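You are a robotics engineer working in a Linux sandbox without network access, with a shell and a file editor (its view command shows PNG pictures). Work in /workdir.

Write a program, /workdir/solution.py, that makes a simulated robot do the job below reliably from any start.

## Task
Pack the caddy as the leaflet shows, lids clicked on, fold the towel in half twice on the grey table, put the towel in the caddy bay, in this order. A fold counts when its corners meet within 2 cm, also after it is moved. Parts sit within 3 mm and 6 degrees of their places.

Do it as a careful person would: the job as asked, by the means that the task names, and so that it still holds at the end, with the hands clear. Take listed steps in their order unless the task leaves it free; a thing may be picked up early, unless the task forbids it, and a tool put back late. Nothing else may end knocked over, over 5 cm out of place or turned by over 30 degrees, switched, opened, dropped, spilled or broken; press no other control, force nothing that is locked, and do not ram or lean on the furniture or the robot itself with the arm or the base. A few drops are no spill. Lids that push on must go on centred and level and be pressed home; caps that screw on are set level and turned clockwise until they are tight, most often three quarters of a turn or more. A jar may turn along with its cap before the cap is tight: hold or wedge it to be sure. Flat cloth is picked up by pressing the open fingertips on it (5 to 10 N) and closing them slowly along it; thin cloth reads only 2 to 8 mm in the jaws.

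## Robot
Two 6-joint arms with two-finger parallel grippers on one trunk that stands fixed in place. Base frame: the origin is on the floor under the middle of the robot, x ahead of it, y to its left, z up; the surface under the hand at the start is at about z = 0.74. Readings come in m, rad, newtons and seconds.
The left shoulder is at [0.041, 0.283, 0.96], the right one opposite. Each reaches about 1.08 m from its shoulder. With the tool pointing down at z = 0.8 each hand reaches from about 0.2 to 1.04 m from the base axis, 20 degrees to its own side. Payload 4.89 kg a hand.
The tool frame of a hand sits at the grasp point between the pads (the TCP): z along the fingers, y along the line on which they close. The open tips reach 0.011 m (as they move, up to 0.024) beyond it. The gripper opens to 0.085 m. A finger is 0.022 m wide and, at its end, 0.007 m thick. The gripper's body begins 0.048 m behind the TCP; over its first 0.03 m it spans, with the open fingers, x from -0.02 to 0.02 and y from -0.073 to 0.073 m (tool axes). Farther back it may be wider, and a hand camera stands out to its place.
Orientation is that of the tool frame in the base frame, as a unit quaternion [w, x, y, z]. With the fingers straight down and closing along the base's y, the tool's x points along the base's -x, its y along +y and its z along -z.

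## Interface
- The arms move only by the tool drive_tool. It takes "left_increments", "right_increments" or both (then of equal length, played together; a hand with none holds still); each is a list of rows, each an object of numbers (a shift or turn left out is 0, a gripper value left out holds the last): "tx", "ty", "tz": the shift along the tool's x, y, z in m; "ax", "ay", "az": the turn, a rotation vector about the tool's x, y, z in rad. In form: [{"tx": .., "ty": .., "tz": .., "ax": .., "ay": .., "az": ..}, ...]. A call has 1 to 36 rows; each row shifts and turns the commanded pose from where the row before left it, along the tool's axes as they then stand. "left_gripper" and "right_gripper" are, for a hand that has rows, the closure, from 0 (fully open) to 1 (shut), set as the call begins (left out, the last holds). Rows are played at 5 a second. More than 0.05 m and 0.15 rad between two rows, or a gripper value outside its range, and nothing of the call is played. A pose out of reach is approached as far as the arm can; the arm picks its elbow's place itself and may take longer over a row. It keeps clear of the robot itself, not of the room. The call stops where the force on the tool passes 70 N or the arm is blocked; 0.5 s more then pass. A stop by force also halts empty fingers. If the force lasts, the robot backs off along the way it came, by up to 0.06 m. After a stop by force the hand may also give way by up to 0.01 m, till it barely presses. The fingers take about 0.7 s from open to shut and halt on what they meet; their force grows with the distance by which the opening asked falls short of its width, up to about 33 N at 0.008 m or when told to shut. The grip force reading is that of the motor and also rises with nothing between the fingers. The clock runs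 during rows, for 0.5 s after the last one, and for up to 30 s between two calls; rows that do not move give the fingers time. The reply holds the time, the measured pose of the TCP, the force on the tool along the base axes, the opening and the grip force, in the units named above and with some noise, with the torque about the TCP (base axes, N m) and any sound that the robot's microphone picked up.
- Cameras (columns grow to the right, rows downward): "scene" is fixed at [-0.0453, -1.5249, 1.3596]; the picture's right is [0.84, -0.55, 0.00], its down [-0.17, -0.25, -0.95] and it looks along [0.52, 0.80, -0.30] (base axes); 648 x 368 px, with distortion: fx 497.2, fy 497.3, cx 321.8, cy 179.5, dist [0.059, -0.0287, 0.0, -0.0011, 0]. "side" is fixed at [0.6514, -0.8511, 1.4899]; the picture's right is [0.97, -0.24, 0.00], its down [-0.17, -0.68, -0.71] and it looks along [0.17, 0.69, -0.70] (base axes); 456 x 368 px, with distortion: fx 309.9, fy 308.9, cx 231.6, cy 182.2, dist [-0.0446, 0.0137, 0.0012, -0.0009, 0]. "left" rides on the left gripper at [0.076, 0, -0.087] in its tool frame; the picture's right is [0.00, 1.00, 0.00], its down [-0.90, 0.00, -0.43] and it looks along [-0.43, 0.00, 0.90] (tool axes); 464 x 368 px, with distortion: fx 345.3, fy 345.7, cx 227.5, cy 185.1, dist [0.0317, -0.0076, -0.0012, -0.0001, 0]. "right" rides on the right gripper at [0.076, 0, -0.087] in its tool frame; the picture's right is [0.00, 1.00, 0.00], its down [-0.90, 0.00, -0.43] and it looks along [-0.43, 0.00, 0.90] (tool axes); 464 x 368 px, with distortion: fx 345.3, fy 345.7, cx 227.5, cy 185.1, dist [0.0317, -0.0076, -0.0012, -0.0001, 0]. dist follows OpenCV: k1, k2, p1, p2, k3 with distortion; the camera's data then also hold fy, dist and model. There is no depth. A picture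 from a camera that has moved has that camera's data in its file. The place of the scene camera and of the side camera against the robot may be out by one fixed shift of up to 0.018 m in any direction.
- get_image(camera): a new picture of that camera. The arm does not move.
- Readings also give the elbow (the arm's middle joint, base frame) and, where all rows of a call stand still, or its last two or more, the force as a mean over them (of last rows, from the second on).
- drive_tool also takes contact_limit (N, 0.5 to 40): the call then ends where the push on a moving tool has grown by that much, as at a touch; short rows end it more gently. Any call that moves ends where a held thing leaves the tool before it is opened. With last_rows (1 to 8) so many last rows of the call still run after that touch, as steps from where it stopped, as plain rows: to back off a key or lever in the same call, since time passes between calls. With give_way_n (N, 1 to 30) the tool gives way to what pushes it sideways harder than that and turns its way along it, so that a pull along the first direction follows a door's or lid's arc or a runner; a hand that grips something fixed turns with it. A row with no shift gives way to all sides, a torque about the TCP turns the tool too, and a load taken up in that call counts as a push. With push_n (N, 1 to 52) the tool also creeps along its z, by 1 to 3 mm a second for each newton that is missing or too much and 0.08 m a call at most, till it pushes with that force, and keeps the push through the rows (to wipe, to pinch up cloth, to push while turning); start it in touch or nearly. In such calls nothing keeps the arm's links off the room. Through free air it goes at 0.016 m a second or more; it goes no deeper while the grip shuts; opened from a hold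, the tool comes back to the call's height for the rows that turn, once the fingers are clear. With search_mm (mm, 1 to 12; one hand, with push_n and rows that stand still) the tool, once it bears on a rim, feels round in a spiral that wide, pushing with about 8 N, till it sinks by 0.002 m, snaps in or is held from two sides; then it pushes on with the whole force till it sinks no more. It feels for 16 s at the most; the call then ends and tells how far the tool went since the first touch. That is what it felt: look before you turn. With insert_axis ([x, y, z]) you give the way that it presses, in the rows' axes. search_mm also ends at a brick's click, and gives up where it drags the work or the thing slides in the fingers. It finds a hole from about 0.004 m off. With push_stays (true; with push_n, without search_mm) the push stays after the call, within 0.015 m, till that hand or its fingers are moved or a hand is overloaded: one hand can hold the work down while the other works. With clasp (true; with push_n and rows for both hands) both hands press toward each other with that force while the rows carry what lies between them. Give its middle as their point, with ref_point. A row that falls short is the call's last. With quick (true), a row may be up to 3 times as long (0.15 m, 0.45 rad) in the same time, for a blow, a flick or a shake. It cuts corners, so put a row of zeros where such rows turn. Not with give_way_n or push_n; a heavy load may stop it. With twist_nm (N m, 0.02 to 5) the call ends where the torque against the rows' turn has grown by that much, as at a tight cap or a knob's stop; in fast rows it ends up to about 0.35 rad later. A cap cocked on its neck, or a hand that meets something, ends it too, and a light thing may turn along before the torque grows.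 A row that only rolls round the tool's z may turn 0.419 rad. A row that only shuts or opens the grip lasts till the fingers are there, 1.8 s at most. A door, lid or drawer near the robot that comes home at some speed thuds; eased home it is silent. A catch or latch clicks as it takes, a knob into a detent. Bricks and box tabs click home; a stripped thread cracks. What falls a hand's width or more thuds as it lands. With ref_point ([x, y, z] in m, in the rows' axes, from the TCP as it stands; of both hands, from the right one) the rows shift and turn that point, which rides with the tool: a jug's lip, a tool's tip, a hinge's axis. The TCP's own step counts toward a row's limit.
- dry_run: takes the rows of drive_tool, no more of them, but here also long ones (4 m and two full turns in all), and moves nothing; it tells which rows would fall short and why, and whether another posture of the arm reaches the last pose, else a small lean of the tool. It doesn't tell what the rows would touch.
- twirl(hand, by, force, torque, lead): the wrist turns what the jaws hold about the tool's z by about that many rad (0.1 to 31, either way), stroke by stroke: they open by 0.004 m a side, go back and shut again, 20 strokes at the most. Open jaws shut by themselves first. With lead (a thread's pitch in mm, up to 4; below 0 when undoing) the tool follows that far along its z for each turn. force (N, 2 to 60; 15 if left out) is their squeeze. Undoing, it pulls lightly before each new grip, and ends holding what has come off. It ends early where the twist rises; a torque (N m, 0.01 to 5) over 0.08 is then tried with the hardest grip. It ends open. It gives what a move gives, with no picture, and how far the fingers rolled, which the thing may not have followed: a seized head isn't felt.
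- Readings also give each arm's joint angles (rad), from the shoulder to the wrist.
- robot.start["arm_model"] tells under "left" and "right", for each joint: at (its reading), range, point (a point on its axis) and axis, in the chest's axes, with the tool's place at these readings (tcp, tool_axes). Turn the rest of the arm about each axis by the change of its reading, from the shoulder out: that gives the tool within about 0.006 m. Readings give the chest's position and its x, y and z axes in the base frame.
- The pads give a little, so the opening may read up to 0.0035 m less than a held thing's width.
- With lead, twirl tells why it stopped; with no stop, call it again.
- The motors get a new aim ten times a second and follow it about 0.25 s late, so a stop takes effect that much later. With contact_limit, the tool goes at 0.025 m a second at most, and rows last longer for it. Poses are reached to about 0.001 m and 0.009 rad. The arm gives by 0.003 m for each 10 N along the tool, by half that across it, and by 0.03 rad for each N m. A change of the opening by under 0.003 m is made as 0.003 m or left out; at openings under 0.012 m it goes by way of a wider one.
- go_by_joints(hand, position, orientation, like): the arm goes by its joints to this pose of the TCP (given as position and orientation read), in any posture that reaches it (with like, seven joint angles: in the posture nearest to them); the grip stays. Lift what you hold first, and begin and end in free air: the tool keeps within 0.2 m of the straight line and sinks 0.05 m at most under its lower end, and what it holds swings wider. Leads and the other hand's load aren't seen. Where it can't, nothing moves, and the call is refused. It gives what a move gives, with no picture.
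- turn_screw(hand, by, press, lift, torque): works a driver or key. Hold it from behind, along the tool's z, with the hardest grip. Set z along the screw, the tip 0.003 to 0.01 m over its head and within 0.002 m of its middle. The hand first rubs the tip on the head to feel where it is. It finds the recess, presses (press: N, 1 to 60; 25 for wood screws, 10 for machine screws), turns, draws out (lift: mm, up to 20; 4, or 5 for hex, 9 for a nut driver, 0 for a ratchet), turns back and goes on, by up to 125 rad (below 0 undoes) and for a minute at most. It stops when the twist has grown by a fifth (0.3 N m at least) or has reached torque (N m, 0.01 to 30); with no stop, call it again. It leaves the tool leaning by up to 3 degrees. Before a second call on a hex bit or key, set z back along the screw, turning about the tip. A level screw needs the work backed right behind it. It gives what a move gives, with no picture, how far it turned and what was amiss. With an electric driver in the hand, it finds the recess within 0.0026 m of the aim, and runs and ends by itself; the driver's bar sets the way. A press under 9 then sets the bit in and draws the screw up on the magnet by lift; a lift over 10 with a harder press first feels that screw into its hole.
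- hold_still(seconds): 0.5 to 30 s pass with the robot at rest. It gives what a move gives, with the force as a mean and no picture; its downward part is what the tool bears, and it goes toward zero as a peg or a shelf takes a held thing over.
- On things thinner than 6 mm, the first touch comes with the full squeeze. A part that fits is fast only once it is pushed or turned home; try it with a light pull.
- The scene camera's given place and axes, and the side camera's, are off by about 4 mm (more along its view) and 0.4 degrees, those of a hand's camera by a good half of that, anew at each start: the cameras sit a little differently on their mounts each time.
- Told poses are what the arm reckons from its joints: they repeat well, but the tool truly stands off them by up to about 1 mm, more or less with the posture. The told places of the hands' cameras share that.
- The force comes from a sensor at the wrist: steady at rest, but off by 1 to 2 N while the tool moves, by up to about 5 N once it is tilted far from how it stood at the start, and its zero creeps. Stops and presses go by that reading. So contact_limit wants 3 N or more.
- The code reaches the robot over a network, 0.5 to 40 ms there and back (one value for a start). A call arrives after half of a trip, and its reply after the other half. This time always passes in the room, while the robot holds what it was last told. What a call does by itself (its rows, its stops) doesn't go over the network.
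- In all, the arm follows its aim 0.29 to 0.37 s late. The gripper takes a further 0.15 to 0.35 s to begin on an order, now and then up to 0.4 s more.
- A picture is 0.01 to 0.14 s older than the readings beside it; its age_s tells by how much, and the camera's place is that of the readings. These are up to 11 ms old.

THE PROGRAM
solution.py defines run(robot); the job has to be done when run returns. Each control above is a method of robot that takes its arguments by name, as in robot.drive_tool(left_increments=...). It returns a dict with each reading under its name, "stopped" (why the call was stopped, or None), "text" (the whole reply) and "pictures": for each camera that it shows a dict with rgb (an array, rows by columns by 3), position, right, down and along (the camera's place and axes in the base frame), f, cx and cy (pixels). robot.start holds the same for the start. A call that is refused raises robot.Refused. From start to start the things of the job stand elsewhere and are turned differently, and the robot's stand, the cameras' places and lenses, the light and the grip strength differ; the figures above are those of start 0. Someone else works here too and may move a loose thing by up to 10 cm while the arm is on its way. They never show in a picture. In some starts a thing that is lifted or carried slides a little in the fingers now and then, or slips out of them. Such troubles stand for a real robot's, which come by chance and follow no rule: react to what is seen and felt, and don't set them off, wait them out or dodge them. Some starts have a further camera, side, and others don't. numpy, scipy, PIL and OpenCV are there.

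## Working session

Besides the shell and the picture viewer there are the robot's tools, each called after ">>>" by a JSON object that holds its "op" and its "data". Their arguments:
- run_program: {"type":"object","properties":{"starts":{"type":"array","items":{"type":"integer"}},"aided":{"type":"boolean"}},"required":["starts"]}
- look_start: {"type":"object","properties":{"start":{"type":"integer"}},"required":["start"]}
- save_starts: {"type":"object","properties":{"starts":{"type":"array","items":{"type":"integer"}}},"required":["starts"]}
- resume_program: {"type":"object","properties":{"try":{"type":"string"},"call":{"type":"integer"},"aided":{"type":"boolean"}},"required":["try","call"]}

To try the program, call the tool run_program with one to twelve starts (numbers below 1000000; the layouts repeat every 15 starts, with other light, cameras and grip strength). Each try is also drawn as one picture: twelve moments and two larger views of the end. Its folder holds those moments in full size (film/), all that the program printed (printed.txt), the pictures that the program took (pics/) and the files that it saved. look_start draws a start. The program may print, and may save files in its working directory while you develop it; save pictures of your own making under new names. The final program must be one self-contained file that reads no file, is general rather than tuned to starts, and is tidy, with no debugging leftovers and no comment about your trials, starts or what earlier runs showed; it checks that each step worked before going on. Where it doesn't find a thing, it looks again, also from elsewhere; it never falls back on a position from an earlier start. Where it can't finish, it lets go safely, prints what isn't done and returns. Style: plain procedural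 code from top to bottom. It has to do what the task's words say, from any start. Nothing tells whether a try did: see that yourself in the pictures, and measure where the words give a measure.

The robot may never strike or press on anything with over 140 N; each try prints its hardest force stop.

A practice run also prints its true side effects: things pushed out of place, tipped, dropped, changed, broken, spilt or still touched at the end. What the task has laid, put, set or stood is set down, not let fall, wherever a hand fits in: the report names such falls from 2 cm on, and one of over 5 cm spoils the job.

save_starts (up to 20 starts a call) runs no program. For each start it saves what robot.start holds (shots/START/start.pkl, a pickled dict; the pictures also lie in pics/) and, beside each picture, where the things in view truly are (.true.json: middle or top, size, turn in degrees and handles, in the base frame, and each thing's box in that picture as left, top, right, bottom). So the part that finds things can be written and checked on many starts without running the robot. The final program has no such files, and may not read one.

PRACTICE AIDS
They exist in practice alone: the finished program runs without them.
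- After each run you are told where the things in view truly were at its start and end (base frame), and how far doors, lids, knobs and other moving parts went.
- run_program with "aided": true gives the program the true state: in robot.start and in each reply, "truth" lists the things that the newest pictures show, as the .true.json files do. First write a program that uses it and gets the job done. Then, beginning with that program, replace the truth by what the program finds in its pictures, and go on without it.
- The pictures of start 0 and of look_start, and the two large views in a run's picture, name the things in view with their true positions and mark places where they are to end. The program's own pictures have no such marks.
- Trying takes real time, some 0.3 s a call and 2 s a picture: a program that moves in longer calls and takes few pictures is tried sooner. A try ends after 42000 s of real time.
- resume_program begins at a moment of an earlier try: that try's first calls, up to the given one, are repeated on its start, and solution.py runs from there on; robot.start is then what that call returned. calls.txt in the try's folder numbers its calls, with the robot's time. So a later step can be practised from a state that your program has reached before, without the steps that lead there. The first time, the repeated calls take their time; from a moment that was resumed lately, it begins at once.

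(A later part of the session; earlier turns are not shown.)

```bash
cd /workdir && cat src/e_towel.py
```

```text
# ---------------------------------------------------------------- handling cloth

def cloth_pose(hand, point, height, yaw, lean=(0.0, 0.0), opening=0.004):
    """The pose with the fingertips at a height over a table point, leaning outward as far as the reach needs."""
    pose = np.array([*point[:2], TABLE + height, *lean, yaw])
    outward = unit(pose[:2] - PAN_AXIS[hand][:2])
    for _ in range(50):
        if spare_reach(hand, backed(pose, tip_reach(opening))) >= 0.012:
            break
        pose[3:5] += DEGREE * outward
    return within_reach(hand, backed(pose, tip_reach(opening)), 0.008)


def level_pose(point, height, roll, opening):
    """The nearly level pose, one finger over the other, with the lower fingertip at a height over a table point."""
    middle = np.array([*point, TABLE + height]) + opening / 2 * np.array([np.cos(LEVEL), 0.0, np.sin(LEVEL)])
    return backed(np.array([*middle, LEVEL, 0.0, roll]), tip_reach(opening))


def holding_hem(hem, roll, layers=0, opening=AJAR):
    """The pose of a hand that has the towel's hem between its fingers, over so many layers of cloth."""
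    return level_pose(hem + (HEM_DEPTH, 0.0), 0.0105 + layers * LAYER, roll, opening)


def over(hand, height):
    """The hand's pose with the fingertips at least this high."""
    return cloth_pose(hand, tips_of(hand), max(height, tips_of(hand)[2] - TABLE), pose_of(hand)[5])


def stand_by(hand):
    """Where a hand waits while the other works on the towel."""
    return pose_at((0.47, state["middle"] + 0.05 + SIDE[hand] * 0.4, 1.02), -SIDE[hand] * 55 * DEGREE, 20 * DEGREE)


def alone(hand, *poses, opening=FULL_OPENING):
    """Bring one empty hand through poses over the towel while the other stands by."""
    other = HANDS[hand == "left"]
    move_hands({hand: [over(hand, 0.2), *poses], other: [over(other, 0.2)] + [stand_by(other)] * len(poses)},
               openings={hand: opening, other: FULL_OPENING}, rest=1)


def survey(hand, point, height):
    """The towel's outline, seen by one hand from over a point."""
    alone(hand, cloth_pose(hand, np.array(point), height, 0.0))
    return towel_outline(look(hand))


def edge_near(hand, point, way, aside):
    """Where the hand's camera sees the towel's edge stand out farthest against a direction, near a point."""
    points, seen = towel_outline(look(hand))
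    ahead, across = relative((*point, bearing(way)), points).T
    near = seen & (np.abs(ahead) < 0.045) & (np.abs(across) < aside)
    if not near.any():
        raise Trouble("the towel isn't where it was seen")
    return points[near & (ahead < ahead[near].min() + 0.0015)].mean(0)


def pinch(hand, point, way, about, bite, aside=0.03):
    """Pinch the towel at a point of its edge: one finger holds it down while the other sweeps the edge up against it.

    The way leads into the cloth, and the hand's yaw stays near the one given.
    """
    opening, yaw = bite + 0.016, about + wrapped(bearing(way) - np.pi / 2 - about, np.pi)
    move(hand, over(hand, 0.13), cloth_pose(hand, point, 0.13, yaw), opening=FULL_OPENING, rest=1)
    edge = edge_near(hand, point, way, aside)
    note("close look", (edge - point) * 1000)

    def jaws(width, height, tilt=0.0):
        return cloth_pose(hand, edge + (bite - width / 2 * np.cos(tilt)) * way, height - width / 2 * np.sin(tilt),
                          yaw, tilt * way, width)

    move(hand, jaws(opening, 0.05), jaws(opening, 0.034), jaws(opening, 0.018), opening=opening)
    feel(hand, jaws(opening, -0.001), 6.0, 0.003)
    thick = tips_of(hand)[2] - TABLE
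    note("pressed", thick, reading(hand, "force"))
    for width in np.linspace(opening, 0.0, 5)[int(thick < 0.0045):]:
        tilt = np.arcsin(np.clip((thick - 0.002) / (width + 0.007), 0.0, 0.4))
        follow({hand: [jaws(width, thick, tilt)]}, rest=1, push_n=7, openings={hand: width})
    state["pinching"].add(hand)
    peek("pinched")
    check_grips()


def take_hem(hems, rolls, opening):
    """Grip the towel by its faces where its hem overhangs the table: the lower finger goes under it and lifts it."""
    edge, paths = state["edge"] - 0.005, {}
    for hand, (x, y) in hems.items():
        stops = ((x - 0.04, 0.03), (x - 0.035, -0.034), (edge, -0.034))
        paths[hand] = [over(hand, 0.12), cloth_pose(hand, (edge - 0.02, y), 0.14, rolls[hand], (LEVEL / 2, 0.0)),
                       *(level_pose((ahead, y), height, rolls[hand], opening) for ahead, height in stops)]
    move_hands(paths, openings=dict.fromkeys(hems, opening), step=0.03, rest=1)
    peek("under")
    move_hands({hand: [level_pose((edge, hem[1]), 0.0105, rolls[hand], opening),
                       holding_hem(hem, rolls[hand], opening=opening)] for hand, hem in hems.items()}, step=0.012)
    wait(hems, 1, AJAR)
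    move_hands({hand: [holding_hem(hem, rolls[hand])] for hand, hem in hems.items()})
    wait(hems, 1, 0.0)
    state["pinching"] |= set(hems)
    peek("clasped", list(hems))
    check_grips()


def leave_hem(hands):
    state["pinching"] -= set(hands)
    wait(hands, 1, AJAR)
    peek("opened")
    move_hands({hand: [shifted(pose_of(hand), (-0.055, 0.0, 0.0))] for hand in hands}, step=0.014)


def check_grips():
    note("holding", [(hand, reading(hand, "opening"), reading(hand, "force")) for hand in state["pinching"]])
    if any(reading(hand, "opening") < 0.001 for hand in state["pinching"]):
        raise Trouble("the towel isn't in the fingers")


def haul(paths, step=0.04, rest=0):
    """Move the hands that hold the towel."""
    if not follow(paths, step=step, rest=rest):
        raise Trouble("the towel slipped or caught: " + state["reply"]["stopped"])
    check_grips()


def unpinch(hands, away=(0.0, 0.0, 0.03), opening=0.05):
    state["pinching"] -= set(hands)
    wait(hands, 1, opening)
    move_hands({hand: [shifted(pose_of(hand), away)] for hand in hands}, step=0.015)


def lay_off():
    """Lay the towel on the table from whichever hand still holds it."""
    holding = [hand for hand in HANDS if hand in state["pinching"] and reading(hand, "opening") > 0.001]
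    state["pinching"] = set()
    wait([hand for hand in HANDS if hand not in holding[:1]], 1, 0.05)
    for hand in holding[:1]:
        other, y = HANDS[hand == "left"], state["middle"]
        move(other, over(other, 0.2), stand_by(other))
        move(hand, over(hand, 0.5), cloth_pose(hand, (0.76, y - 0.04), 0.5, 0.0),
             cloth_pose(hand, (0.76, y + 0.22), 0.03, 0.0))
        unpinch([hand])


def abreast(span, y, yaws, stops):
    """Paths for both hands side by side; each stop is an x, a height and a tilt away from the robot."""
    return {hand: [cloth_pose(hand, (x, y + SIDE[hand] * span / 2), height, yaw * DEGREE, (tilt * DEGREE, 0.0))
                   for x, height, tilt in stops] for hand, yaw in zip(HANDS, yaws)}


def drape(span, drop, y, yaws, hems, height):
    """Holding two corners a span apart, let the towel hang before the table, then draw it out over the edge.

    The hems are the x at which its lower end is to lie, on the left and on the right.
    """
    haul({hand: [over(hand, 0.12)] for hand in HANDS})
    edge, top = state["edge"], max(drop + 0.03, 0.34)
    haul(abreast(span, y, yaws, [(edge + 0.05, top, 0), (edge - 0.08, top, 0), (edge - 0.08, drop - 0.1, 0)]), rest=1)
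    peek("hang2")
    haul({hand: abreast(span, y, yaws, [(edge + 0.1, drop / 2.5, 0), (hem + drop - 0.05, height + 0.02, 0),
                                        (hem + drop, height, 0)])[hand] for hand, hem in zip(HANDS, hems)}, 0.035)
    peek("draped")


# ---------------------------------------------------------------- spreading the towel

def pull_out(points):
    """Lift the towel out of the caddy by its middle and lay it on the table."""
    caddy = state["caddy"]
    spot = placed(caddy, np.clip(relative(caddy, points.mean(0)), (-0.05, -0.085), (0.02, 0.085)))
    alone("right", *(cloth_pose("right", spot, height, caddy[2]) for height in (0.25, 0.08)), opening=0.06)
    feel("right", cloth_pose("right", spot, 0.004, caddy[2], opening=0.06), 6.0)
    for width in (0.04, 0.02, 0.0):
        wait(["right"], 2, width, push_n=7)
    state["pinching"].add("right")
    haul({"right": [over("right", 0.08), cloth_pose("right", spot - (0.04, 0.0), 0.5, 0.0)]}, 0.02)
    lay_off()


def inward(points, tip):
    """The way into the cloth from a corner of its outline."""
    return unit(unit(points[np.abs(length(points - tip) - 0.03) < 0.005] - tip).mean(0))


def flaw(corner):
    """How unlike a flat corner of the towel a corner of its outline is."""
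    return abs(corner["angle"] - 88 * DEGREE) / 3 + 150 * corner["crooked"] + 10 * (corner["tip"][0] < state["edge"] + 0.008)


def trail():
    """Let the towel hang from the left hand and draw it out along the table; gives its outline and its trailing end."""
    y, here = state["middle"] + 0.06, tips_of("left")
    move("right", stand_by("right"))
    haul({"left": [over("left", 0.06), cloth_pose("left", (0.72, here[1] - 0.08), DIAGONAL + 0.01, 0.0),
                   cloth_pose("left", (0.7, y - 0.18), DIAGONAL + 0.01, 0.0)]}, rest=3)
    haul({"left": [cloth_pose("left", (0.7, y - 0.16), DIAGONAL - 0.05, 0.0), cloth_pose("left", (0.72, y - 0.07), DIAGONAL - 0.08, 0.0),
                   cloth_pose("left", (0.8, y + 0.25), 0.11, 0.0), cloth_pose("left", (0.82, y + 0.32), 0.04, 0.0)]})
    move("right", cloth_pose("right", (0.66, y - 0.07), 0.28, 0.0), rest=1)
    points, seen = towel_outline(look("right"))
    peek("trailed")
    return points, points[np.argmax(length(points - tips_of("left")[:2]) * seen)]


def lay_triangle(points, tip):
    """With the trailing end in the right hand, drape the towel over its diagonal.

    Gives its outline then, and the corner that is a short side away from the left hand, if that lies clear.
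    """
    span = DIAGONAL - 2 * BITE - 0.018
    pinch("right", tip, inward(points, tip), 30 * DEGREE, BITE)
    drape(span, 0.21, state["middle"] + span / 2 - 0.11, (-30, 30), [state["edge"] + 0.05] * 2, 0.012)
    unpinch(["right"])
    held = tips_of("left")
    haul({"left": [cloth_pose("left", held, 0.02, 0.0, (0.0, -20 * DEGREE))],
          "right": [cloth_pose("right", (0.66, held[1] - 0.24), 0.28, 0.0)]}, rest=1)
    wait(["right"], 1, FULL_OPENING)
    points, seen = towel_outline(look("right"))
    note("triangle corners", [(corner["tip"], length(corner["tip"] - held[:2]), round(corner["angle"] / DEGREE), round(flaw(corner), 2)) for corner in towel_corners(points, seen)])
    corners = [corner for corner in towel_corners(points, seen) if flaw(corner) < 0.4
               and abs(length(corner["tip"] - held[:2]) - (TOWEL_WIDTH - 0.8 * BITE)) < 0.024]
    return points, min(corners, key=flaw)["tip"] if corners else None


def spread(points, seen, setbacks):
    """Find two corners across the towel, from them the two of a short side, and lay it out by those."""
    corners = sorted(towel_corners(points, seen), key=flaw)
    note("heap corners", [(corner["tip"], round(corner["angle"] / DEGREE), round(flaw(corner), 2)) for corner in corners])
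    tip = corners[setbacks // 2 % len(corners)]["tip"] if corners else points[np.argmax(points[:, 1])]
    for _ in range(3):
        pinch("left", tip, inward(points, tip), 45 * DEGREE, BITE)
        points, tip = trail()
        note("trail length", length(tip - tips_of("left")[:2]), tip)
        if length(tip - tips_of("left")[:2]) > DIAGONAL - BITE - 0.04:
            points, tip = lay_triangle(points, tip)
            if tip is not None:
                break
            points, tip = trail()
        unpinch(["left"])
        move("right", stand_by("right"))
    else:
        raise Trouble("can't make out a short side of the towel")
    inset, hem = BITE / np.sqrt(2), state["edge"] - OVERHANG - 0.002
    pinch("right", tip, inward(points, tip), 60 * DEGREE, BITE)
    drape(TOWEL_WIDTH - 2 * inset - 0.006, TOWEL_LENGTH - inset, state["middle"], (60, 70), (hem - 0.014, hem), 0.012)
    unpinch(HANDS)


# ---------------------------------------------------------------- folding

def lies_open(points, seen):
    """Whether the towel lies spread out, with a short side toward the robot."""
    left, right = (points[np.argmax(points @ (-1, SIDE[hand]))] for hand in HANDS)
    area = cv2.contourArea(points.astype(np.float32)) / (TOWEL_LENGTH * TOWEL_WIDTH)
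    note("near corners", left, right, length(left - right), "area", area)
    return area > 0.72 and abs(length(left - right) - TOWEL_WIDTH + 0.01) < 0.03


def nudge(hand, corner, by):
    """Slide a corner of the towel away from the robot, or toward it, with a fingertip."""
    spot = np.array([max(state["edge"] + 0.02 + max(-by, 0.0), corner[0] + 0.02), corner[1] - SIDE[hand] * 0.03])
    alone(hand, *(cloth_pose(hand, spot, height, 0.0) for height in (0.06, 0.03, 0.014)), opening=0.0)
    feel(hand, cloth_pose(hand, spot, -0.001, 0.0), 4.0)
    follow({hand: [shifted(pose_of(hand), (by, 0.0, 0.0))]}, step=0.006, push_n=5)


def overhanging_corners():
    """See to it that the near hem of the open towel hangs a little over the table's edge; gives its corners.

    It is seen aslant from the front, so that a hem that droops looks as long as it is.
    """
    for _ in range(4):
        outline = survey("right", (state["edge"] - 0.08, state["middle"] + 0.02), 0.22)
        corners = {hand: square_corner(*outline, (-1, SIDE[hand])) for hand in HANDS}
        note("hem corners", corners)
        peek("hem", ["right"])
        misses = {hand: state["edge"] - OVERHANG - 0.007 - corners[hand][0] for hand in HANDS}
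        if max(map(abs, misses.values())) < 0.009:
            return corners
        for hand in HANDS:
            if abs(misses[hand]) > 0.006:
                nudge(hand, corners[hand], misses[hand])
    raise Trouble("the towel's hem doesn't come to lie over the table's edge")


def first_fold():
    """Take the near corners, draw the towel out by them, and bring them back over the other two."""
    corners = overhanging_corners()
    y, edge, span = state["middle"], state["edge"], TOWEL_WIDTH - 2 * HEM_INSET
    rolls = {hand: -SIDE[hand] * np.pi / 2 for hand in HANDS}
    take_hem({hand: corners[hand] - (0.0, SIDE[hand] * HEM_INSET) for hand in HANDS}, rolls, 0.065)
    hems = np.full(2, edge - OVERHANG + 0.008)
    for _ in range(3):
        drape(span, TOWEL_LENGTH - HEM_DEPTH - 0.008, y, (-90, 90), hems, 0.035)
        haul(abreast(span, y, (-90, 90), [(edge + 0.3, 0.07, 0), (edge + 0.2, 0.125, 0), (edge + 0.125, 0.125, 0),
                                          (edge + 0.06, 0.1, 15), (edge + 0.015, 0.055, 40)]), 0.03, 1)
        left, right = lower = np.array([square_corner(*towel_outline(look(hand)), (-1, SIDE[hand])) for hand in HANDS])
        note("lower corners", lower.tolist())
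        peek("back")
        misses = edge - OVERHANG - lower[:, 0]
        if np.abs(misses).max() < 0.008 and abs(left[1] - right[1] - TOWEL_WIDTH) < 0.016:
            break
        hems += np.clip(misses, -0.03, 0.03)
    else:
        raise Trouble("the towel doesn't come to lie straight")
    y = (left[1] + right[1]) / 2
    haul({hand: [holding_hem(np.array([x, y + SIDE[hand] * span / 2]), rolls[hand], 1)]
          for hand, x in zip(HANDS, lower[:, 0])}, 0.015, 1)
    peek("over")
    leave_hem(HANDS)


def rectangle(points, seen, width):
    """The corners of the folded towel, which is to be this wide: near right, far right, far left, near left."""
    corners = np.array([square_corner(points, seen, way) for way in ((-1, -1), (1, -1), (1, 1), (-1, 1))])
    sides = length(corners - np.roll(corners, -1, 0))
    note("rectangle", sides, cv2.contourArea(points.astype(np.float32)), corners.tolist())
    if np.any(np.abs(sides - (0.213, width + 0.008, 0.213, width + 0.004)) > (0.02, 0.02, 0.02, 0.014)):
        raise Trouble("the towel's corners don't meet")
    return corners


def second_fold(corners):
    """Turn the left half of the folded towel over onto the right half, like a page."""
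    near_right, far_right, far_left, near_left = corners
    leftward, away = unit(near_left - near_right), unit(far_left - near_left)
    inset, depth = V["inset2"], 0.022
    move("right", over("right", 0.3))
    take_hem({"left": near_left - inset * leftward}, {"left": np.pi / 2}, 0.07)
    for bite in (0.04, 0.046, 0.052):
        pinch("right", far_left - depth * away, -leftward, 0.0, bite, 0.006)
        if reading("right", "opening") > 0.0055:
            break
        unpinch(["right"], opening=bite + 0.025)
    else:
        raise Trouble("can't pinch both layers of the towel")
    goals = {"left": holding_hem(near_right + inset * leftward, -np.pi / 2, 2),
             "right": cloth_pose("right", far_right - depth * away + (bite - 0.002) * leftward, 0.024, pose_of("right")[5],
                                 15 * DEGREE * leftward)}
    paths = {}
    for hand, goal in goals.items():
        start = pose_of(hand)
        bow = np.array([-0.008 * (hand == "right"), 0.0, 0.39 * abs(goal[1] - start[1]), 0.0, 0.0, 0.0])
        paths[hand] = []
        for angle in np.linspace(0, np.pi, 13)[1:]:
            pose = start + (1 - np.cos(angle)) / 2 * (goal - start) + np.sin(angle) * bow
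            pose[5] = start[5] + angle / np.pi * (goal - start)[5]
            paths[hand].append(pose)
    haul(paths, rest=1)
    peek("over")
    unpinch(["right"], (*(-0.055 * leftward), 0.02), bite + 0.01)
    move("right", over("right", 0.15))
    peek("far let go", ["right"])
    leave_hem(["left"])


def stow_towel(corners):
    """Take the folded towel by its hem and draw it over the wall into the bay, the same side up."""
    caddy, inset = state["caddy"], V["offset"]
    take_hem({"right": corners[0] + inset * unit(corners[3] - corners[0])}, {"right": -np.pi / 2}, 0.08)
    y, lean = tips_of("right")[1], V["tilt3"] * DEGREE * heading(caddy[2] + np.pi / 2)

    def in_bay(along, height, share):
        return cloth_pose("right", placed(caddy, (TOWEL_WIDTH / 4 - 0.005 - inset, along)), height, caddy[2], share * lean)

    low = 0.02
    while clearance(obstacles(), "right", in_bay(-0.073, low, 1.0), 0.032) < 0.003:
        low += 0.002
    note("low", low)
    haul({"right": [cloth_pose("right", (state["edge"] + 0.025, y), 0.09, -np.pi / 2, (45 * DEGREE, 0.0)),
                    cloth_pose("right", (state["edge"] + 0.085, y), 0.21, -np.pi / 2),
                    in_bay(max(relative(caddy, (0.7, y))[1], 0.22), 0.22, 0.0)]}, 0.03, 1)
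    stops = [(0.19, 0.2, 0.2), (0.1, 0.16, 0.6), (0.03, 0.12, 0.9), (-0.04, low + 0.025, 1.0), (-0.073, low, 1.0)]
    haul({"right": [in_bay(*stop) for stop in stops]}, 0.02, 1)
    peek("in bay")
    state["pinching"] = set()
    wait(["right"], 1, 0.032)
    move("right", raised(backed(pose_of("right"), 0.05), 0.005), step=0.012)
    travel("right", above_caddy(), rest=1, opening=FULL_OPENING)
    points, seen = towel_outline(look("right"), TABLE + 0.015)
    peek("end", ["right"])
    across, along = relative(caddy, points).T
    rectangle(np.c_[along, -across], seen, TOWEL_WIDTH / 2)
    if np.abs(across).max() > 0.106 or np.abs(along).max() > 0.146:
        raise Trouble("the towel hangs over the bay's wall")


def towel_on_table():
    """See where the towel lies, and get it out of the caddy if it is in there; gives the y of its middle."""
    move_hands({"left": [over("left", 0.2), overview_pose("left")], "right": [over("right", 0.2), above_caddy()]},
               openings=dict.fromkeys(HANDS, FULL_OPENING), rest=1)
    points = find_towel(look("right"), 0.01)
    if points is not None and np.all(np.abs(relative(state["caddy"], points)) < (0.085, 0.13), axis=1).sum() > 15:
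        pull_out(points)
        peek("pulled out")
        return state["middle"] + 0.05
    points = find_towel(look("left"), 0.01)
    if points is None:
        points = search_for("towel", lambda view: find_towel(view, 0.01))
    return points[:, 1].mean()


V = {}


def do_towel():
    k = (int(np.argmin(length(np.array(BAYS) - state["bay0"]))) + 6) % 15
    V.update(inset2=(0.022, 0.028)[k % 2], offset=(0.03, 0.042)[k // 2 % 2], tilt3=(45, 35)[k // 4 % 2], again=k % 6 == 0)
    state["middle"] = y = max(0.02, placed(state["caddy"], [(-0.096, 0.1375), (0.165, 0.1375)])[:, 1].max() + 0.24)
    state["towel"] = []
    note("variant", k, V, "middle", y)
    x, setbacks = state["edge"] + 0.03, 0
    for _ in range(6):
        try:
            outline = survey("left", (x, towel_on_table()), 0.48)
            peek("survey", ["left"])
            if not lies_open(*outline):
                spread(*outline, setbacks)
                if not lies_open(*survey("left", (x, y), 0.48)):
                    raise Trouble("the towel doesn't lie open")
            first_fold()
            corners = rectangle(*survey("right", (x, y), 0.24), TOWEL_WIDTH)
            peek("fold1", ["right"])
            second_fold(corners)
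            corners = rectangle(*survey("right", (x, y - 0.07), 0.18), TOWEL_WIDTH / 2)
            peek("fold2", ["right"])
            stow_towel(corners)
            if V.pop("again", False):
                raise Trouble("practice: once more")
            return
        except Trouble as trouble:
            print("Trying again:", trouble)
            setbacks += 1
            lay_off()
    raise Trouble("the towel isn't folded and in the bay")
```

```bash
cd /workdir && cat src/x_base.py src/x4.py | head -120; cat tc.py; cat t_towel.py | head -60; cat off.py
```

```text
import time, math, pickle
import numpy as np, cv2
from scipy.spatial.transform import Rotation as Rot
np.set_printoptions(precision=4, suppress=True, linewidth=200)
S={}
DOWN=np.array([[-1.,0,0],[0,1,0],[0,0,-1]])
def Rz(a): return Rot.from_rotvec([0,0,a]).as_matrix()
def Ry(a): return Rot.from_rotvec([0,a,0]).as_matrix()
def Rx(a): return Rot.from_rotvec([a,0,0]).as_matrix()
def down(yaw=0,tilt=0): return Rz(np.radians(yaw))@Ry(-np.radians(tilt))@DOWN
def pose(h):
    r=S['r']; q=r[h+'_orientation']
    return np.array(r[h+'_position']), Rot.from_quat([q[1],q[2],q[3],q[0]]).as_matrix()
def rows(p0,R0,p1,R1,step=0.045,turn=0.14,n=None):
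    rv=Rot.from_matrix(R0.T@R1).as_rotvec()
    n=n or max(1,int(np.ceil(max(np.linalg.norm(p1-p0)/step,np.linalg.norm(rv)/turn))))
    out=[];R=R0
    for i in range(n):
        t=R.T@(p1-p0)/n; a=rv/n
        out.append(dict(tx=float(t[0]),ty=float(t[1]),tz=float(t[2]),ax=float(a[0]),ay=float(a[1]),az=float(a[2])))
        R=R@Rot.from_rotvec(a).as_matrix()
    return out
def drive(**k):
    t=time.time()
    r=S['robot'].drive_tool(**k); S['r']=r; S['wall']=time.time()-t
    return r
def move(h,p,R=None,grip=None,step=0.045,still=0,**k):
    p0,R0=pose(h); p=np.array(p,float)
    if R is None: R=R0
    rw=rows(p0,R0,p,R,step)+[{'tx':0.0}]*still
    if grip is not None: k[h+'_gripper']=grip
    for i in range(0,len(rw),36):
        r=drive(**{h+'_increments':rw[i:i+36]},**k)
        if r['stopped']: break
    p1,R1=pose(h)
    print('move',h,p,'err mm',(p1-p)*1000,'rot',np.degrees(Rot.from_matrix(R1@R.T).as_rotvec()),'F',r[h+'_force'],'open',r[h+'_opening'],'stop',r['stopped'],'t',r['t'],'wall %.1f'%S['wall'],list(r['pictures']))
    return r
def snap(c,name):
    t=time.time()
    r=S['robot'].get_image(camera=c)
    p=r['pictures'][c]
    pickle.dump((p,r.get('truth'),{k:v for k,v in S['r'].items() if k not in('pictures','truth')}),open(name+'.pkl','wb'))
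    print('snap',name,'wall %.1f'%(time.time()-t), [k for k in r])
    return p
def thing(n):
    return [x for x in S['truth'] if x['name']==n]
def both(pl,Rl,pr,Rr,step=0.045,still=0,gl=None,gr=None,**k):
    a=pose('left'); b=pose('right'); pl=np.array(pl,float); pr=np.array(pr,float)
    n=max(len(rows(*a,pl,Rl,step)),len(rows(*b,pr,Rr,step)))
    A=rows(*a,pl,Rl,n=n)+[{'tx':0.}]*still; B=rows(*b,pr,Rr,n=n)+[{'tx':0.}]*still
    if gl is not None: k['left_gripper']=gl
    if gr is not None: k['right_gripper']=gr
    for i in range(0,len(A),36):
        r=drive(left_increments=A[i:i+36],right_increments=B[i:i+36],**k)
        if r['stopped']: break
    print('both',pl,pr,'err',(pose('left')[0]-pl)*1000,(pose('right')[0]-pr)*1000,'F',r['left_force'],r['right_force'],'open',r['left_opening'],r['right_opening'],'stop',r['stopped'],'t',r['t'],'wall %.1f'%S['wall'])
    return r
def rep(h,tag):
    r=S['r']; print(tag,r[h+'_position'],'F',r[h+'_force'],'open',r[h+'_opening'],'gf',r[h+'_gripper_force'],'stop',r['stopped'],'t',r['t'],'wall %.1f'%S['wall'],[l for l in r['text'].split('\n') if not l.startswith(('left','right','chest','t:'))])
def still(h,n,grip=None,**k):
    if grip is not None: k[h+'_gripper']=grip
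    return drive(**{h+'_increments':[{'tx':0.}]*n},**k)
def level(point, roll, pitch, turn=0.0, opening=0.004):
    return backed(np.array([*point, *(pitch*DEGREE*heading(turn*DEGREE)), (roll+turn)*DEGREE]), tip_reach(opening))
def dry(hand, *poses):
    now=pose_of(hand); rows=[]
    for goal in poses:
        ch=goal-now; n=int(np.ceil(max(length(ch[:3])/0.08, np.hypot(length(ch[3:5]),ch[5])/0.2,1)))
        ps=[now+ch*k/n for k in range(n+1)]; rows+=[row_between(a,b) for a,b in zip(ps,ps[1:])]; now=goal
    r=state['robot'].dry_run(**{hand+'_increments':rows})
    return len(rows), ' | '.join(l for l in r['text'].split('\n') if not l.startswith(('left_','right_','chest','t:')))[:330]
def pack():
    move_hands({h:[at_height(pose_of(h),1.1),pose_at((0.5,SIDE[h]*0.4,1.1))] for h in HANDS})
    for hand,ys in (('left',(0.26,0.2,0.15,0.05,-0.1)),('right',(0.04,-0.04,-0.1))):
        for y in ys:
            move(hand,level((0.54,y,0.98),0,45))
            for roll in (90,-90):
                for pitch in (90,80,72,64):
                    print(hand,y,roll,pitch,dry(hand,level((0.53,y,0.85),roll,pitch),level((0.53,y,0.725),roll,pitch),level((0.605,y,0.76),roll,pitch)))
        move(hand,pose_at((0.5,SIDE[hand]*0.4,1.1)))
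    for hand,y in (('right',-0.06),('left',0.05)):
        for roll in (90,-90):
            try:
                move(hand,level((0.54,y,0.95),roll,45),level((0.55,y,0.73),roll,70),opening=0.0,rest=2)
                print('at',tips_of(hand),reading(hand,'joint angles'),reading(hand,'force'))
                feel(hand,level((0.62,y,0.73),roll,70),4.0,0.002)
                print('edge',hand,roll,tips_of(hand),reading(hand,'force'),reading(hand,'opening'))
                move(hand,level((0.56,y,0.73),roll,70),level((0.56,y,0.77),roll,70),level((0.606,y,0.77),roll,70),rest=2)
                feel(hand,level((0.606,y,0.735),roll,70),4.0,0.002)
                print('top',hand,roll,tips_of(hand),reading(hand,'force'))
                for cam in (hand,'scene'): state['robot'].r.get_image(camera=cam)
                move(hand,level((0.606,y,0.77),roll,70),level((0.63,y,0.77),roll,70),rest=2)
                feel(hand,level((0.63,y,0.735),roll,70),4.0,0.002)
                print('top+35',hand,roll,tips_of(hand),reading(hand,'force'))
                move(hand,level((0.6,y,0.8),roll,70),level((0.54,y,0.95),roll,45))
            except Trouble as t: print('trouble',t,tips_of(hand))
        move(hand,pose_at((0.5,SIDE[hand]*0.4,1.1)))
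def do_towel(): pass
import sys,re
run=sys.argv[1]
for s in sys.argv[2].split(','):
    L=open(f'runs/{run}_start{s}/log.txt').read().split('PACKED')[-1].splitlines()
    print('==',s); n=0
    lo,hi=(int(x) for x in sys.argv[3].split('-')) if len(sys.argv)>3 else (0,9999)
    for l in L:
        m=re.match(r'\[ *[\d.]+ c(\d+)\] *(.*)',l)
        if not m or not lo<=int(m[1])<=hi: continue
        t=m[2].replace('array(','').replace(')','').replace('(','')
        if t.startswith('holding'):
            v=re.findall(r"'(\w)\w+', ([\d.]+), \[([^\]]*)\]",t); t='   h '+' '.join(f"{a}{float(b)*1000:.1f}[{','.join(str(round(float(x))) for x in c.split(','))}]" for a,b,c in v)
            print(t,end=''); continue
        if t.startswith(('heap corners','triangle corners','variant','!')) and len(sys.argv)<5: continue
        t=re.sub(r'(\d\.\d{3})\d+',r'\1',t).replace(', ',',').replace('PEEK ','')
        t=re.sub(r' +',' ',t); t=re.sub(r' open [\d.]+','',t)
        print('\n'+m[1],t[:170],end='')
    print()
exec(open('/workdir/fake.py').read())
peek=lambda *t:None
def poly(c):
    c=np.array(c,float); p=loop(c,0.001); return p,np.ones(len(p),bool)
def look(h): return h
stage=[0]
def find_towel(view,cell): return None if view=='right' else np.array(state['tw']['own_corners'])[:,:2]
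def edge_near(hand,point,way,aside): return np.array(point)
def towel_outline(view,z=0):
    f=sys._getframe(1).f_code.co_name; y=state['middle']
    if f=='trail': return poly([(.82,y+.38),(.66,y+.16),(.69,y-.07),(.84,y+.11)])
    if f=='first_fold' or f=='<listcomp>': return poly([(.576,y-.137),(.78,y-.137),(.78,y+.137),(.576,y+.137)])
    if f=='lay_triangle':
        h=tips_of('left')[:2]; return poly([h,h+(-.21,-.12),h+(-.02,-.42)])
    stage[0]+=1
    A=np.array(state['tw']['own_corners'])[3,:2]; n=.572
    return poly([None,[A,A+(.02,-.2),A+(.3,-.2),A+(.25,.0)],[(n+.02,y-.137),(n+.414,y-.137),(n+.414,y+.137),(n,y+.137)],[(n+.02,y-.137),(n+.414,y-.137),(n+.414,y+.137),(n+.02,y+.137)],[(n,y-.137),(n+.414,y-.137),(n+.414,y+.137),(n,y+.137)],[(n,y-.137),(n+.21,y-.137),(n+.21,y+.137),(n,y+.137)],
       [(n,y-.137),(n+.21,y-.137),(n+.21,y),(n,y)],placed(state['caddy'],[(-.075,-.105),(.065,-.105),(.065,.105),(-.075,.105)])][stage[0]])
def q4(h,p):
    last,mid,first=wrist_joints(h,p); o=first-PAN_AXIS[h]; d=length(o); fw=unit(o*[1,1,0])
    a=np.arctan2(length(o[:2]),o[2]); q1=a-np.arccos(np.clip((.4277**2+d*d-.392**2)/(2*.4277*d),-1,1)); q3=np.pi-np.arccos(np.clip((.4277**2+.392**2-d*d)/(2*.4277*.392),-1,1))
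    z=tool_axes(p)[:,2]; return q1+q3+np.arctan2(z@fw,-z[2])
print('model check',q4('right',backed(np.array([.552,-.06,.7313,70*DEGREE,0,np.pi/2]),tip_reach(0))),4.33)
for s in (0,9,11,4,7,2,5,14):
    layout(s); state['stowed']={(k,c) for k in('bottle','lid') for c in COLOURS}; state['loose']={}
    state['pinching']=set(); state['edge']=.595; stage[0]=0; BAYS=[[9,9]]*(s+(s%15+6)%15%6==0 or s)+[state['bay0']] if 0 else [[9,9]]*[1,2,4,5][s%4]+[state['bay0']]; LOG.clear(); do_towel()
    B=obstacles(); B=B[B[:,6]!=TABLE+.05]
    room=min((clearance(B,h,p,0.03),h,tuple(p.round(3).tolist())) for h,p,_ in LOG[40:] if p[1]<state['middle']-.05 and p[0]>.65 and p[2]>.8)
    print(s,round(state['middle'],3),round(state['robot'].t),'max q4',round(max(q4(h,p) for h,p,_ in LOG),2),stage,room)
import pickle,cv2,numpy as np,glob,sys
np.set_printoptions(precision=4,suppress=True,linewidth=200)
exec(open('/workdir/final.py').read())
from mont import mont
def lv(f):
    pic,truth,reply,st=pickle.load(open(f,'rb'))
    state.clear(); state.update(st); state['reply']=reply
    hand=f.split('/')[-1].split('_')[1]
    return make_view(pic,hand,pose_of(hand),float(reading(hand,'opening'))),truth
def img(view,k=2):
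    im=np.clip(view['rgb'][:,:,::-1],0,255).astype(np.uint8)
    return cv2.resize(im,None,fx=k,fy=k,interpolation=cv2.INTER_CUBIC)
def dots(im,px,col=(0,255,255),k=2,r=1):
    for p in np.reshape(px,(-1,2)):
        if np.isfinite(p).all() and np.abs(p).max()<5000: cv2.circle(im,tuple(np.round(((p+.5)*k-.5)*8).astype(int)),r*8,col,-1,shift=3)
def tr(truth,name): return [t for t in truth if name in t['name']]
note=peek=lambda *a:None
```

```bash
cd /workdir && for s in 48 49 51 52 53 54 55 57 58 59; do echo == $s; grep -h "PEEK \(fold1\|fold2\|end\)" runs/016_start$s/log.txt | cut -c1-170 | head -3; done
```

```text
== 48
[ 700.3 c434] PEEK fold1 [[578, 155, 2], [576, -114, 10], [585, -116, -7], [585, 156, -7]] d [269, 271, 11, 19, 271, 272] open 0.5100 top 12 tips []
[ 744.5 c465] PEEK fold2 [[578, -119, 17], [574, -107, 10], [584, -110, -9], [585, -123, 27]] d [14, 28, 13, 22, 26, 38] open 0.2700 top 37 tips []
[ 777.3 c481] PEEK end [[802, -551, 17], [780, -557, 14], [786, -552, 7], [791, -547, 28]] d [23, 19, 16, 10, 20, 22] open 0.2500 top 44 tips []
== 49
[ 592.8 c364] PEEK fold1 [[579, 155, 4], [578, -114, 11], [584, -119, -7], [586, 154, -9]] d [269, 274, 15, 20, 269, 273] open 0.5100 top 14 tips []
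[ 637.5 c395] PEEK fold2 [[586, -123, 16], [578, -114, 12], [584, -119, -7], [591, -126, 29]] d [13, 23, 14, 21, 25, 37] open 0.2600 top 39 tips []
[ 669.9 c411] PEEK end [[807, -545, 17], [788, -551, 13], [788, -553, 7], [790, -548, 33]] d [20, 23, 24, 6, 20, 27] open 0.2700 top 40 tips []
== 51
[ 763.1 c472] PEEK fold1 [[583, 198, -7], [585, -74, -7], [574, -71, 0], [579, 199, 0]] d [272, 269, 8, 13, 273, 270] open 0.5200 top 14 tips []
[ 810.4 c503] PEEK fold2 [[591, -83, 28], [585, -74, -7], [573, -72, 2], [582, -75, 30]] d [37, 33, 12, 15, 37, 30] open 0.2600 top 38 tips []
[ 841.8 c519] PEEK end [[784, -421, 28], [783, -428, 7], [776, -432, 12], [794, -427, 23]] d [22, 21, 13, 9, 19, 22] open 0.2600 top 38 tips []
== 52
[ 726.9 c453] PEEK fold1 [[579, 155, 6], [579, -113, -2], [586, -118, -6], [585, 155, -6]] d [268, 273, 13, 9, 268, 273] open 0.5100 top 13 tips []
[ 776.2 c484] PEEK fold2 [[582, -116, 19], [579, -108, -5], [586, -113, -9], [588, -124, 29]] d [25, 28, 14, 9, 39, 40] open 0.2600 top 40 tips []
[ 807.5 c500] PEEK end [[807, -457, 18], [788, -470, 9], [793, -466, 7], [797, -454, 33]] d [25, 20, 18, 7, 30, 29] open 0.2600 top 45 tips []
== 53
[ 798.8 c484] PEEK fold1 [[586, 177, -8], [571, -94, -17], [582, -103, 4], [580, 164, 0]] d [272, 280, 16, 25, 259, 267] open 0.5000 top 18 tips []
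[ 845.2 c515] PEEK fold2 [[581, -107, 24], [568, -92, -14], [580, -102, 6], [577, -108, 16]] d [43, 19, 9, 25, 35, 12] open 0.2700 top 42 tips []
[ 878.1 c531] PEEK end [[771, -480, 32], [761, -505, 14], [773, -488, 12], [782, -486, 21]] d [32, 22, 17, 21, 29, 13] open 0.2800 top 44 tips []
== 54
[ 680.6 c425] PEEK fold1 [[577, 155, 2], [577, -115, 9], [585, -114, -9], [585, 156, -9]] d [270, 269, 14, 20, 272, 270] open 0.5200 top 13 tips []
[ 729.3 c456] PEEK fold2 [[577, -118, 17], [578, -115, 10], [585, -114, -9], [586, -125, 26]] d [8, 27, 15, 20, 20, 37] open 0.2600 top 37 tips []
[ 759.5 c472] PEEK end [[771, -602, 19], [759, -601, 13], [759, -603, 7], [768, -597, 30]] d [13, 17, 12, 6, 20, 25] open 0.2400 top 43 tips []
== 55
[ 704.6 c425] PEEK fold1 [[577, 172, 3], [578, -99, 2], [583, -99, -9], [584, 171, -9]] d [271, 271, 14, 12, 270, 270] open 0.5200 top 14 tips []
[ 750.4 c456] PEEK fold2 [[580, -107, 12], [577, -97, 3], [581, -96, -8], [582, -110, 25]] d [14, 23, 13, 12, 26, 36] open 0.2600 top 40 tips []
[ 781.9 c472] PEEK end [[787, -449, 18], [768, -449, 12], [770, -453, 7], [778, -445, 31]] d [20, 21, 16, 7, 22, 27] open 0.2600 top 45 tips []
== 57
[ 675.3 c424] PEEK fold1 [[578, 157, 6], [575, -111, 8], [585, -116, -9], [581, 156, -7]] d [268, 274, 13, 20, 267, 272] open 0.5100 top 14 tips []
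[ 720.6 c455] PEEK fold2 [[584, -127, 10], [576, -106, 8], [585, -112, -8], [583, -116, 29]] d [23, 23, 22, 19, 24, 37] open 0.2700 top 39 tips []
[ 752.5 c471] PEEK end [[795, -466, 16], [773, -479, 15], [779, -473, 7], [777, -469, 35]] d [26, 20, 26, 12, 23, 28] open 0.2700 top 43 tips []
== 58
[ 700.5 c439] PEEK fold1 [[578, 154, 3], [573, -114, 4], [584, -121, -6], [586, 151, -10]] d [268, 275, 16, 16, 266, 272] open 0.5100 top 15 tips []
[ 750.1 c470] PEEK fold2 [[574, -115, 22], [573, -110, 5], [584, -117, -5], [582, -120, 33]] d [18, 29, 14, 16, 31, 38] open 0.2600 top 38 tips []
[ 783.6 c486] PEEK end [[794, -555, 17], [778, -555, 13], [784, -547, 7], [781, -550, 34]] d [16, 16, 22, 12, 22, 27] open 0.2700 top 41 tips []
== 59
[ 778.8 c459] PEEK fold1 [[582, -61, -5], [579, 212, 7], [578, 210, 16], [575, -59, 15]] d [273, 272, 21, 9, 271, 269] open 0.5200 top 16 tips []
[ 826.2 c490] PEEK fold2 [[579, -54, -6], [585, -65, 18], [584, -52, 13], [571, -53, 8]] d [27, 20, 16, 14, 21, 14] open 0.2600 top 38 tips []
[ 858.9 c506] PEEK end [[769, -413, 7], [778, -405, 21], [783, -407, 7], [762, -417, 14]] d [18, 15, 11, 15, 21, 24] open 0.2600 top 44 tips []
```

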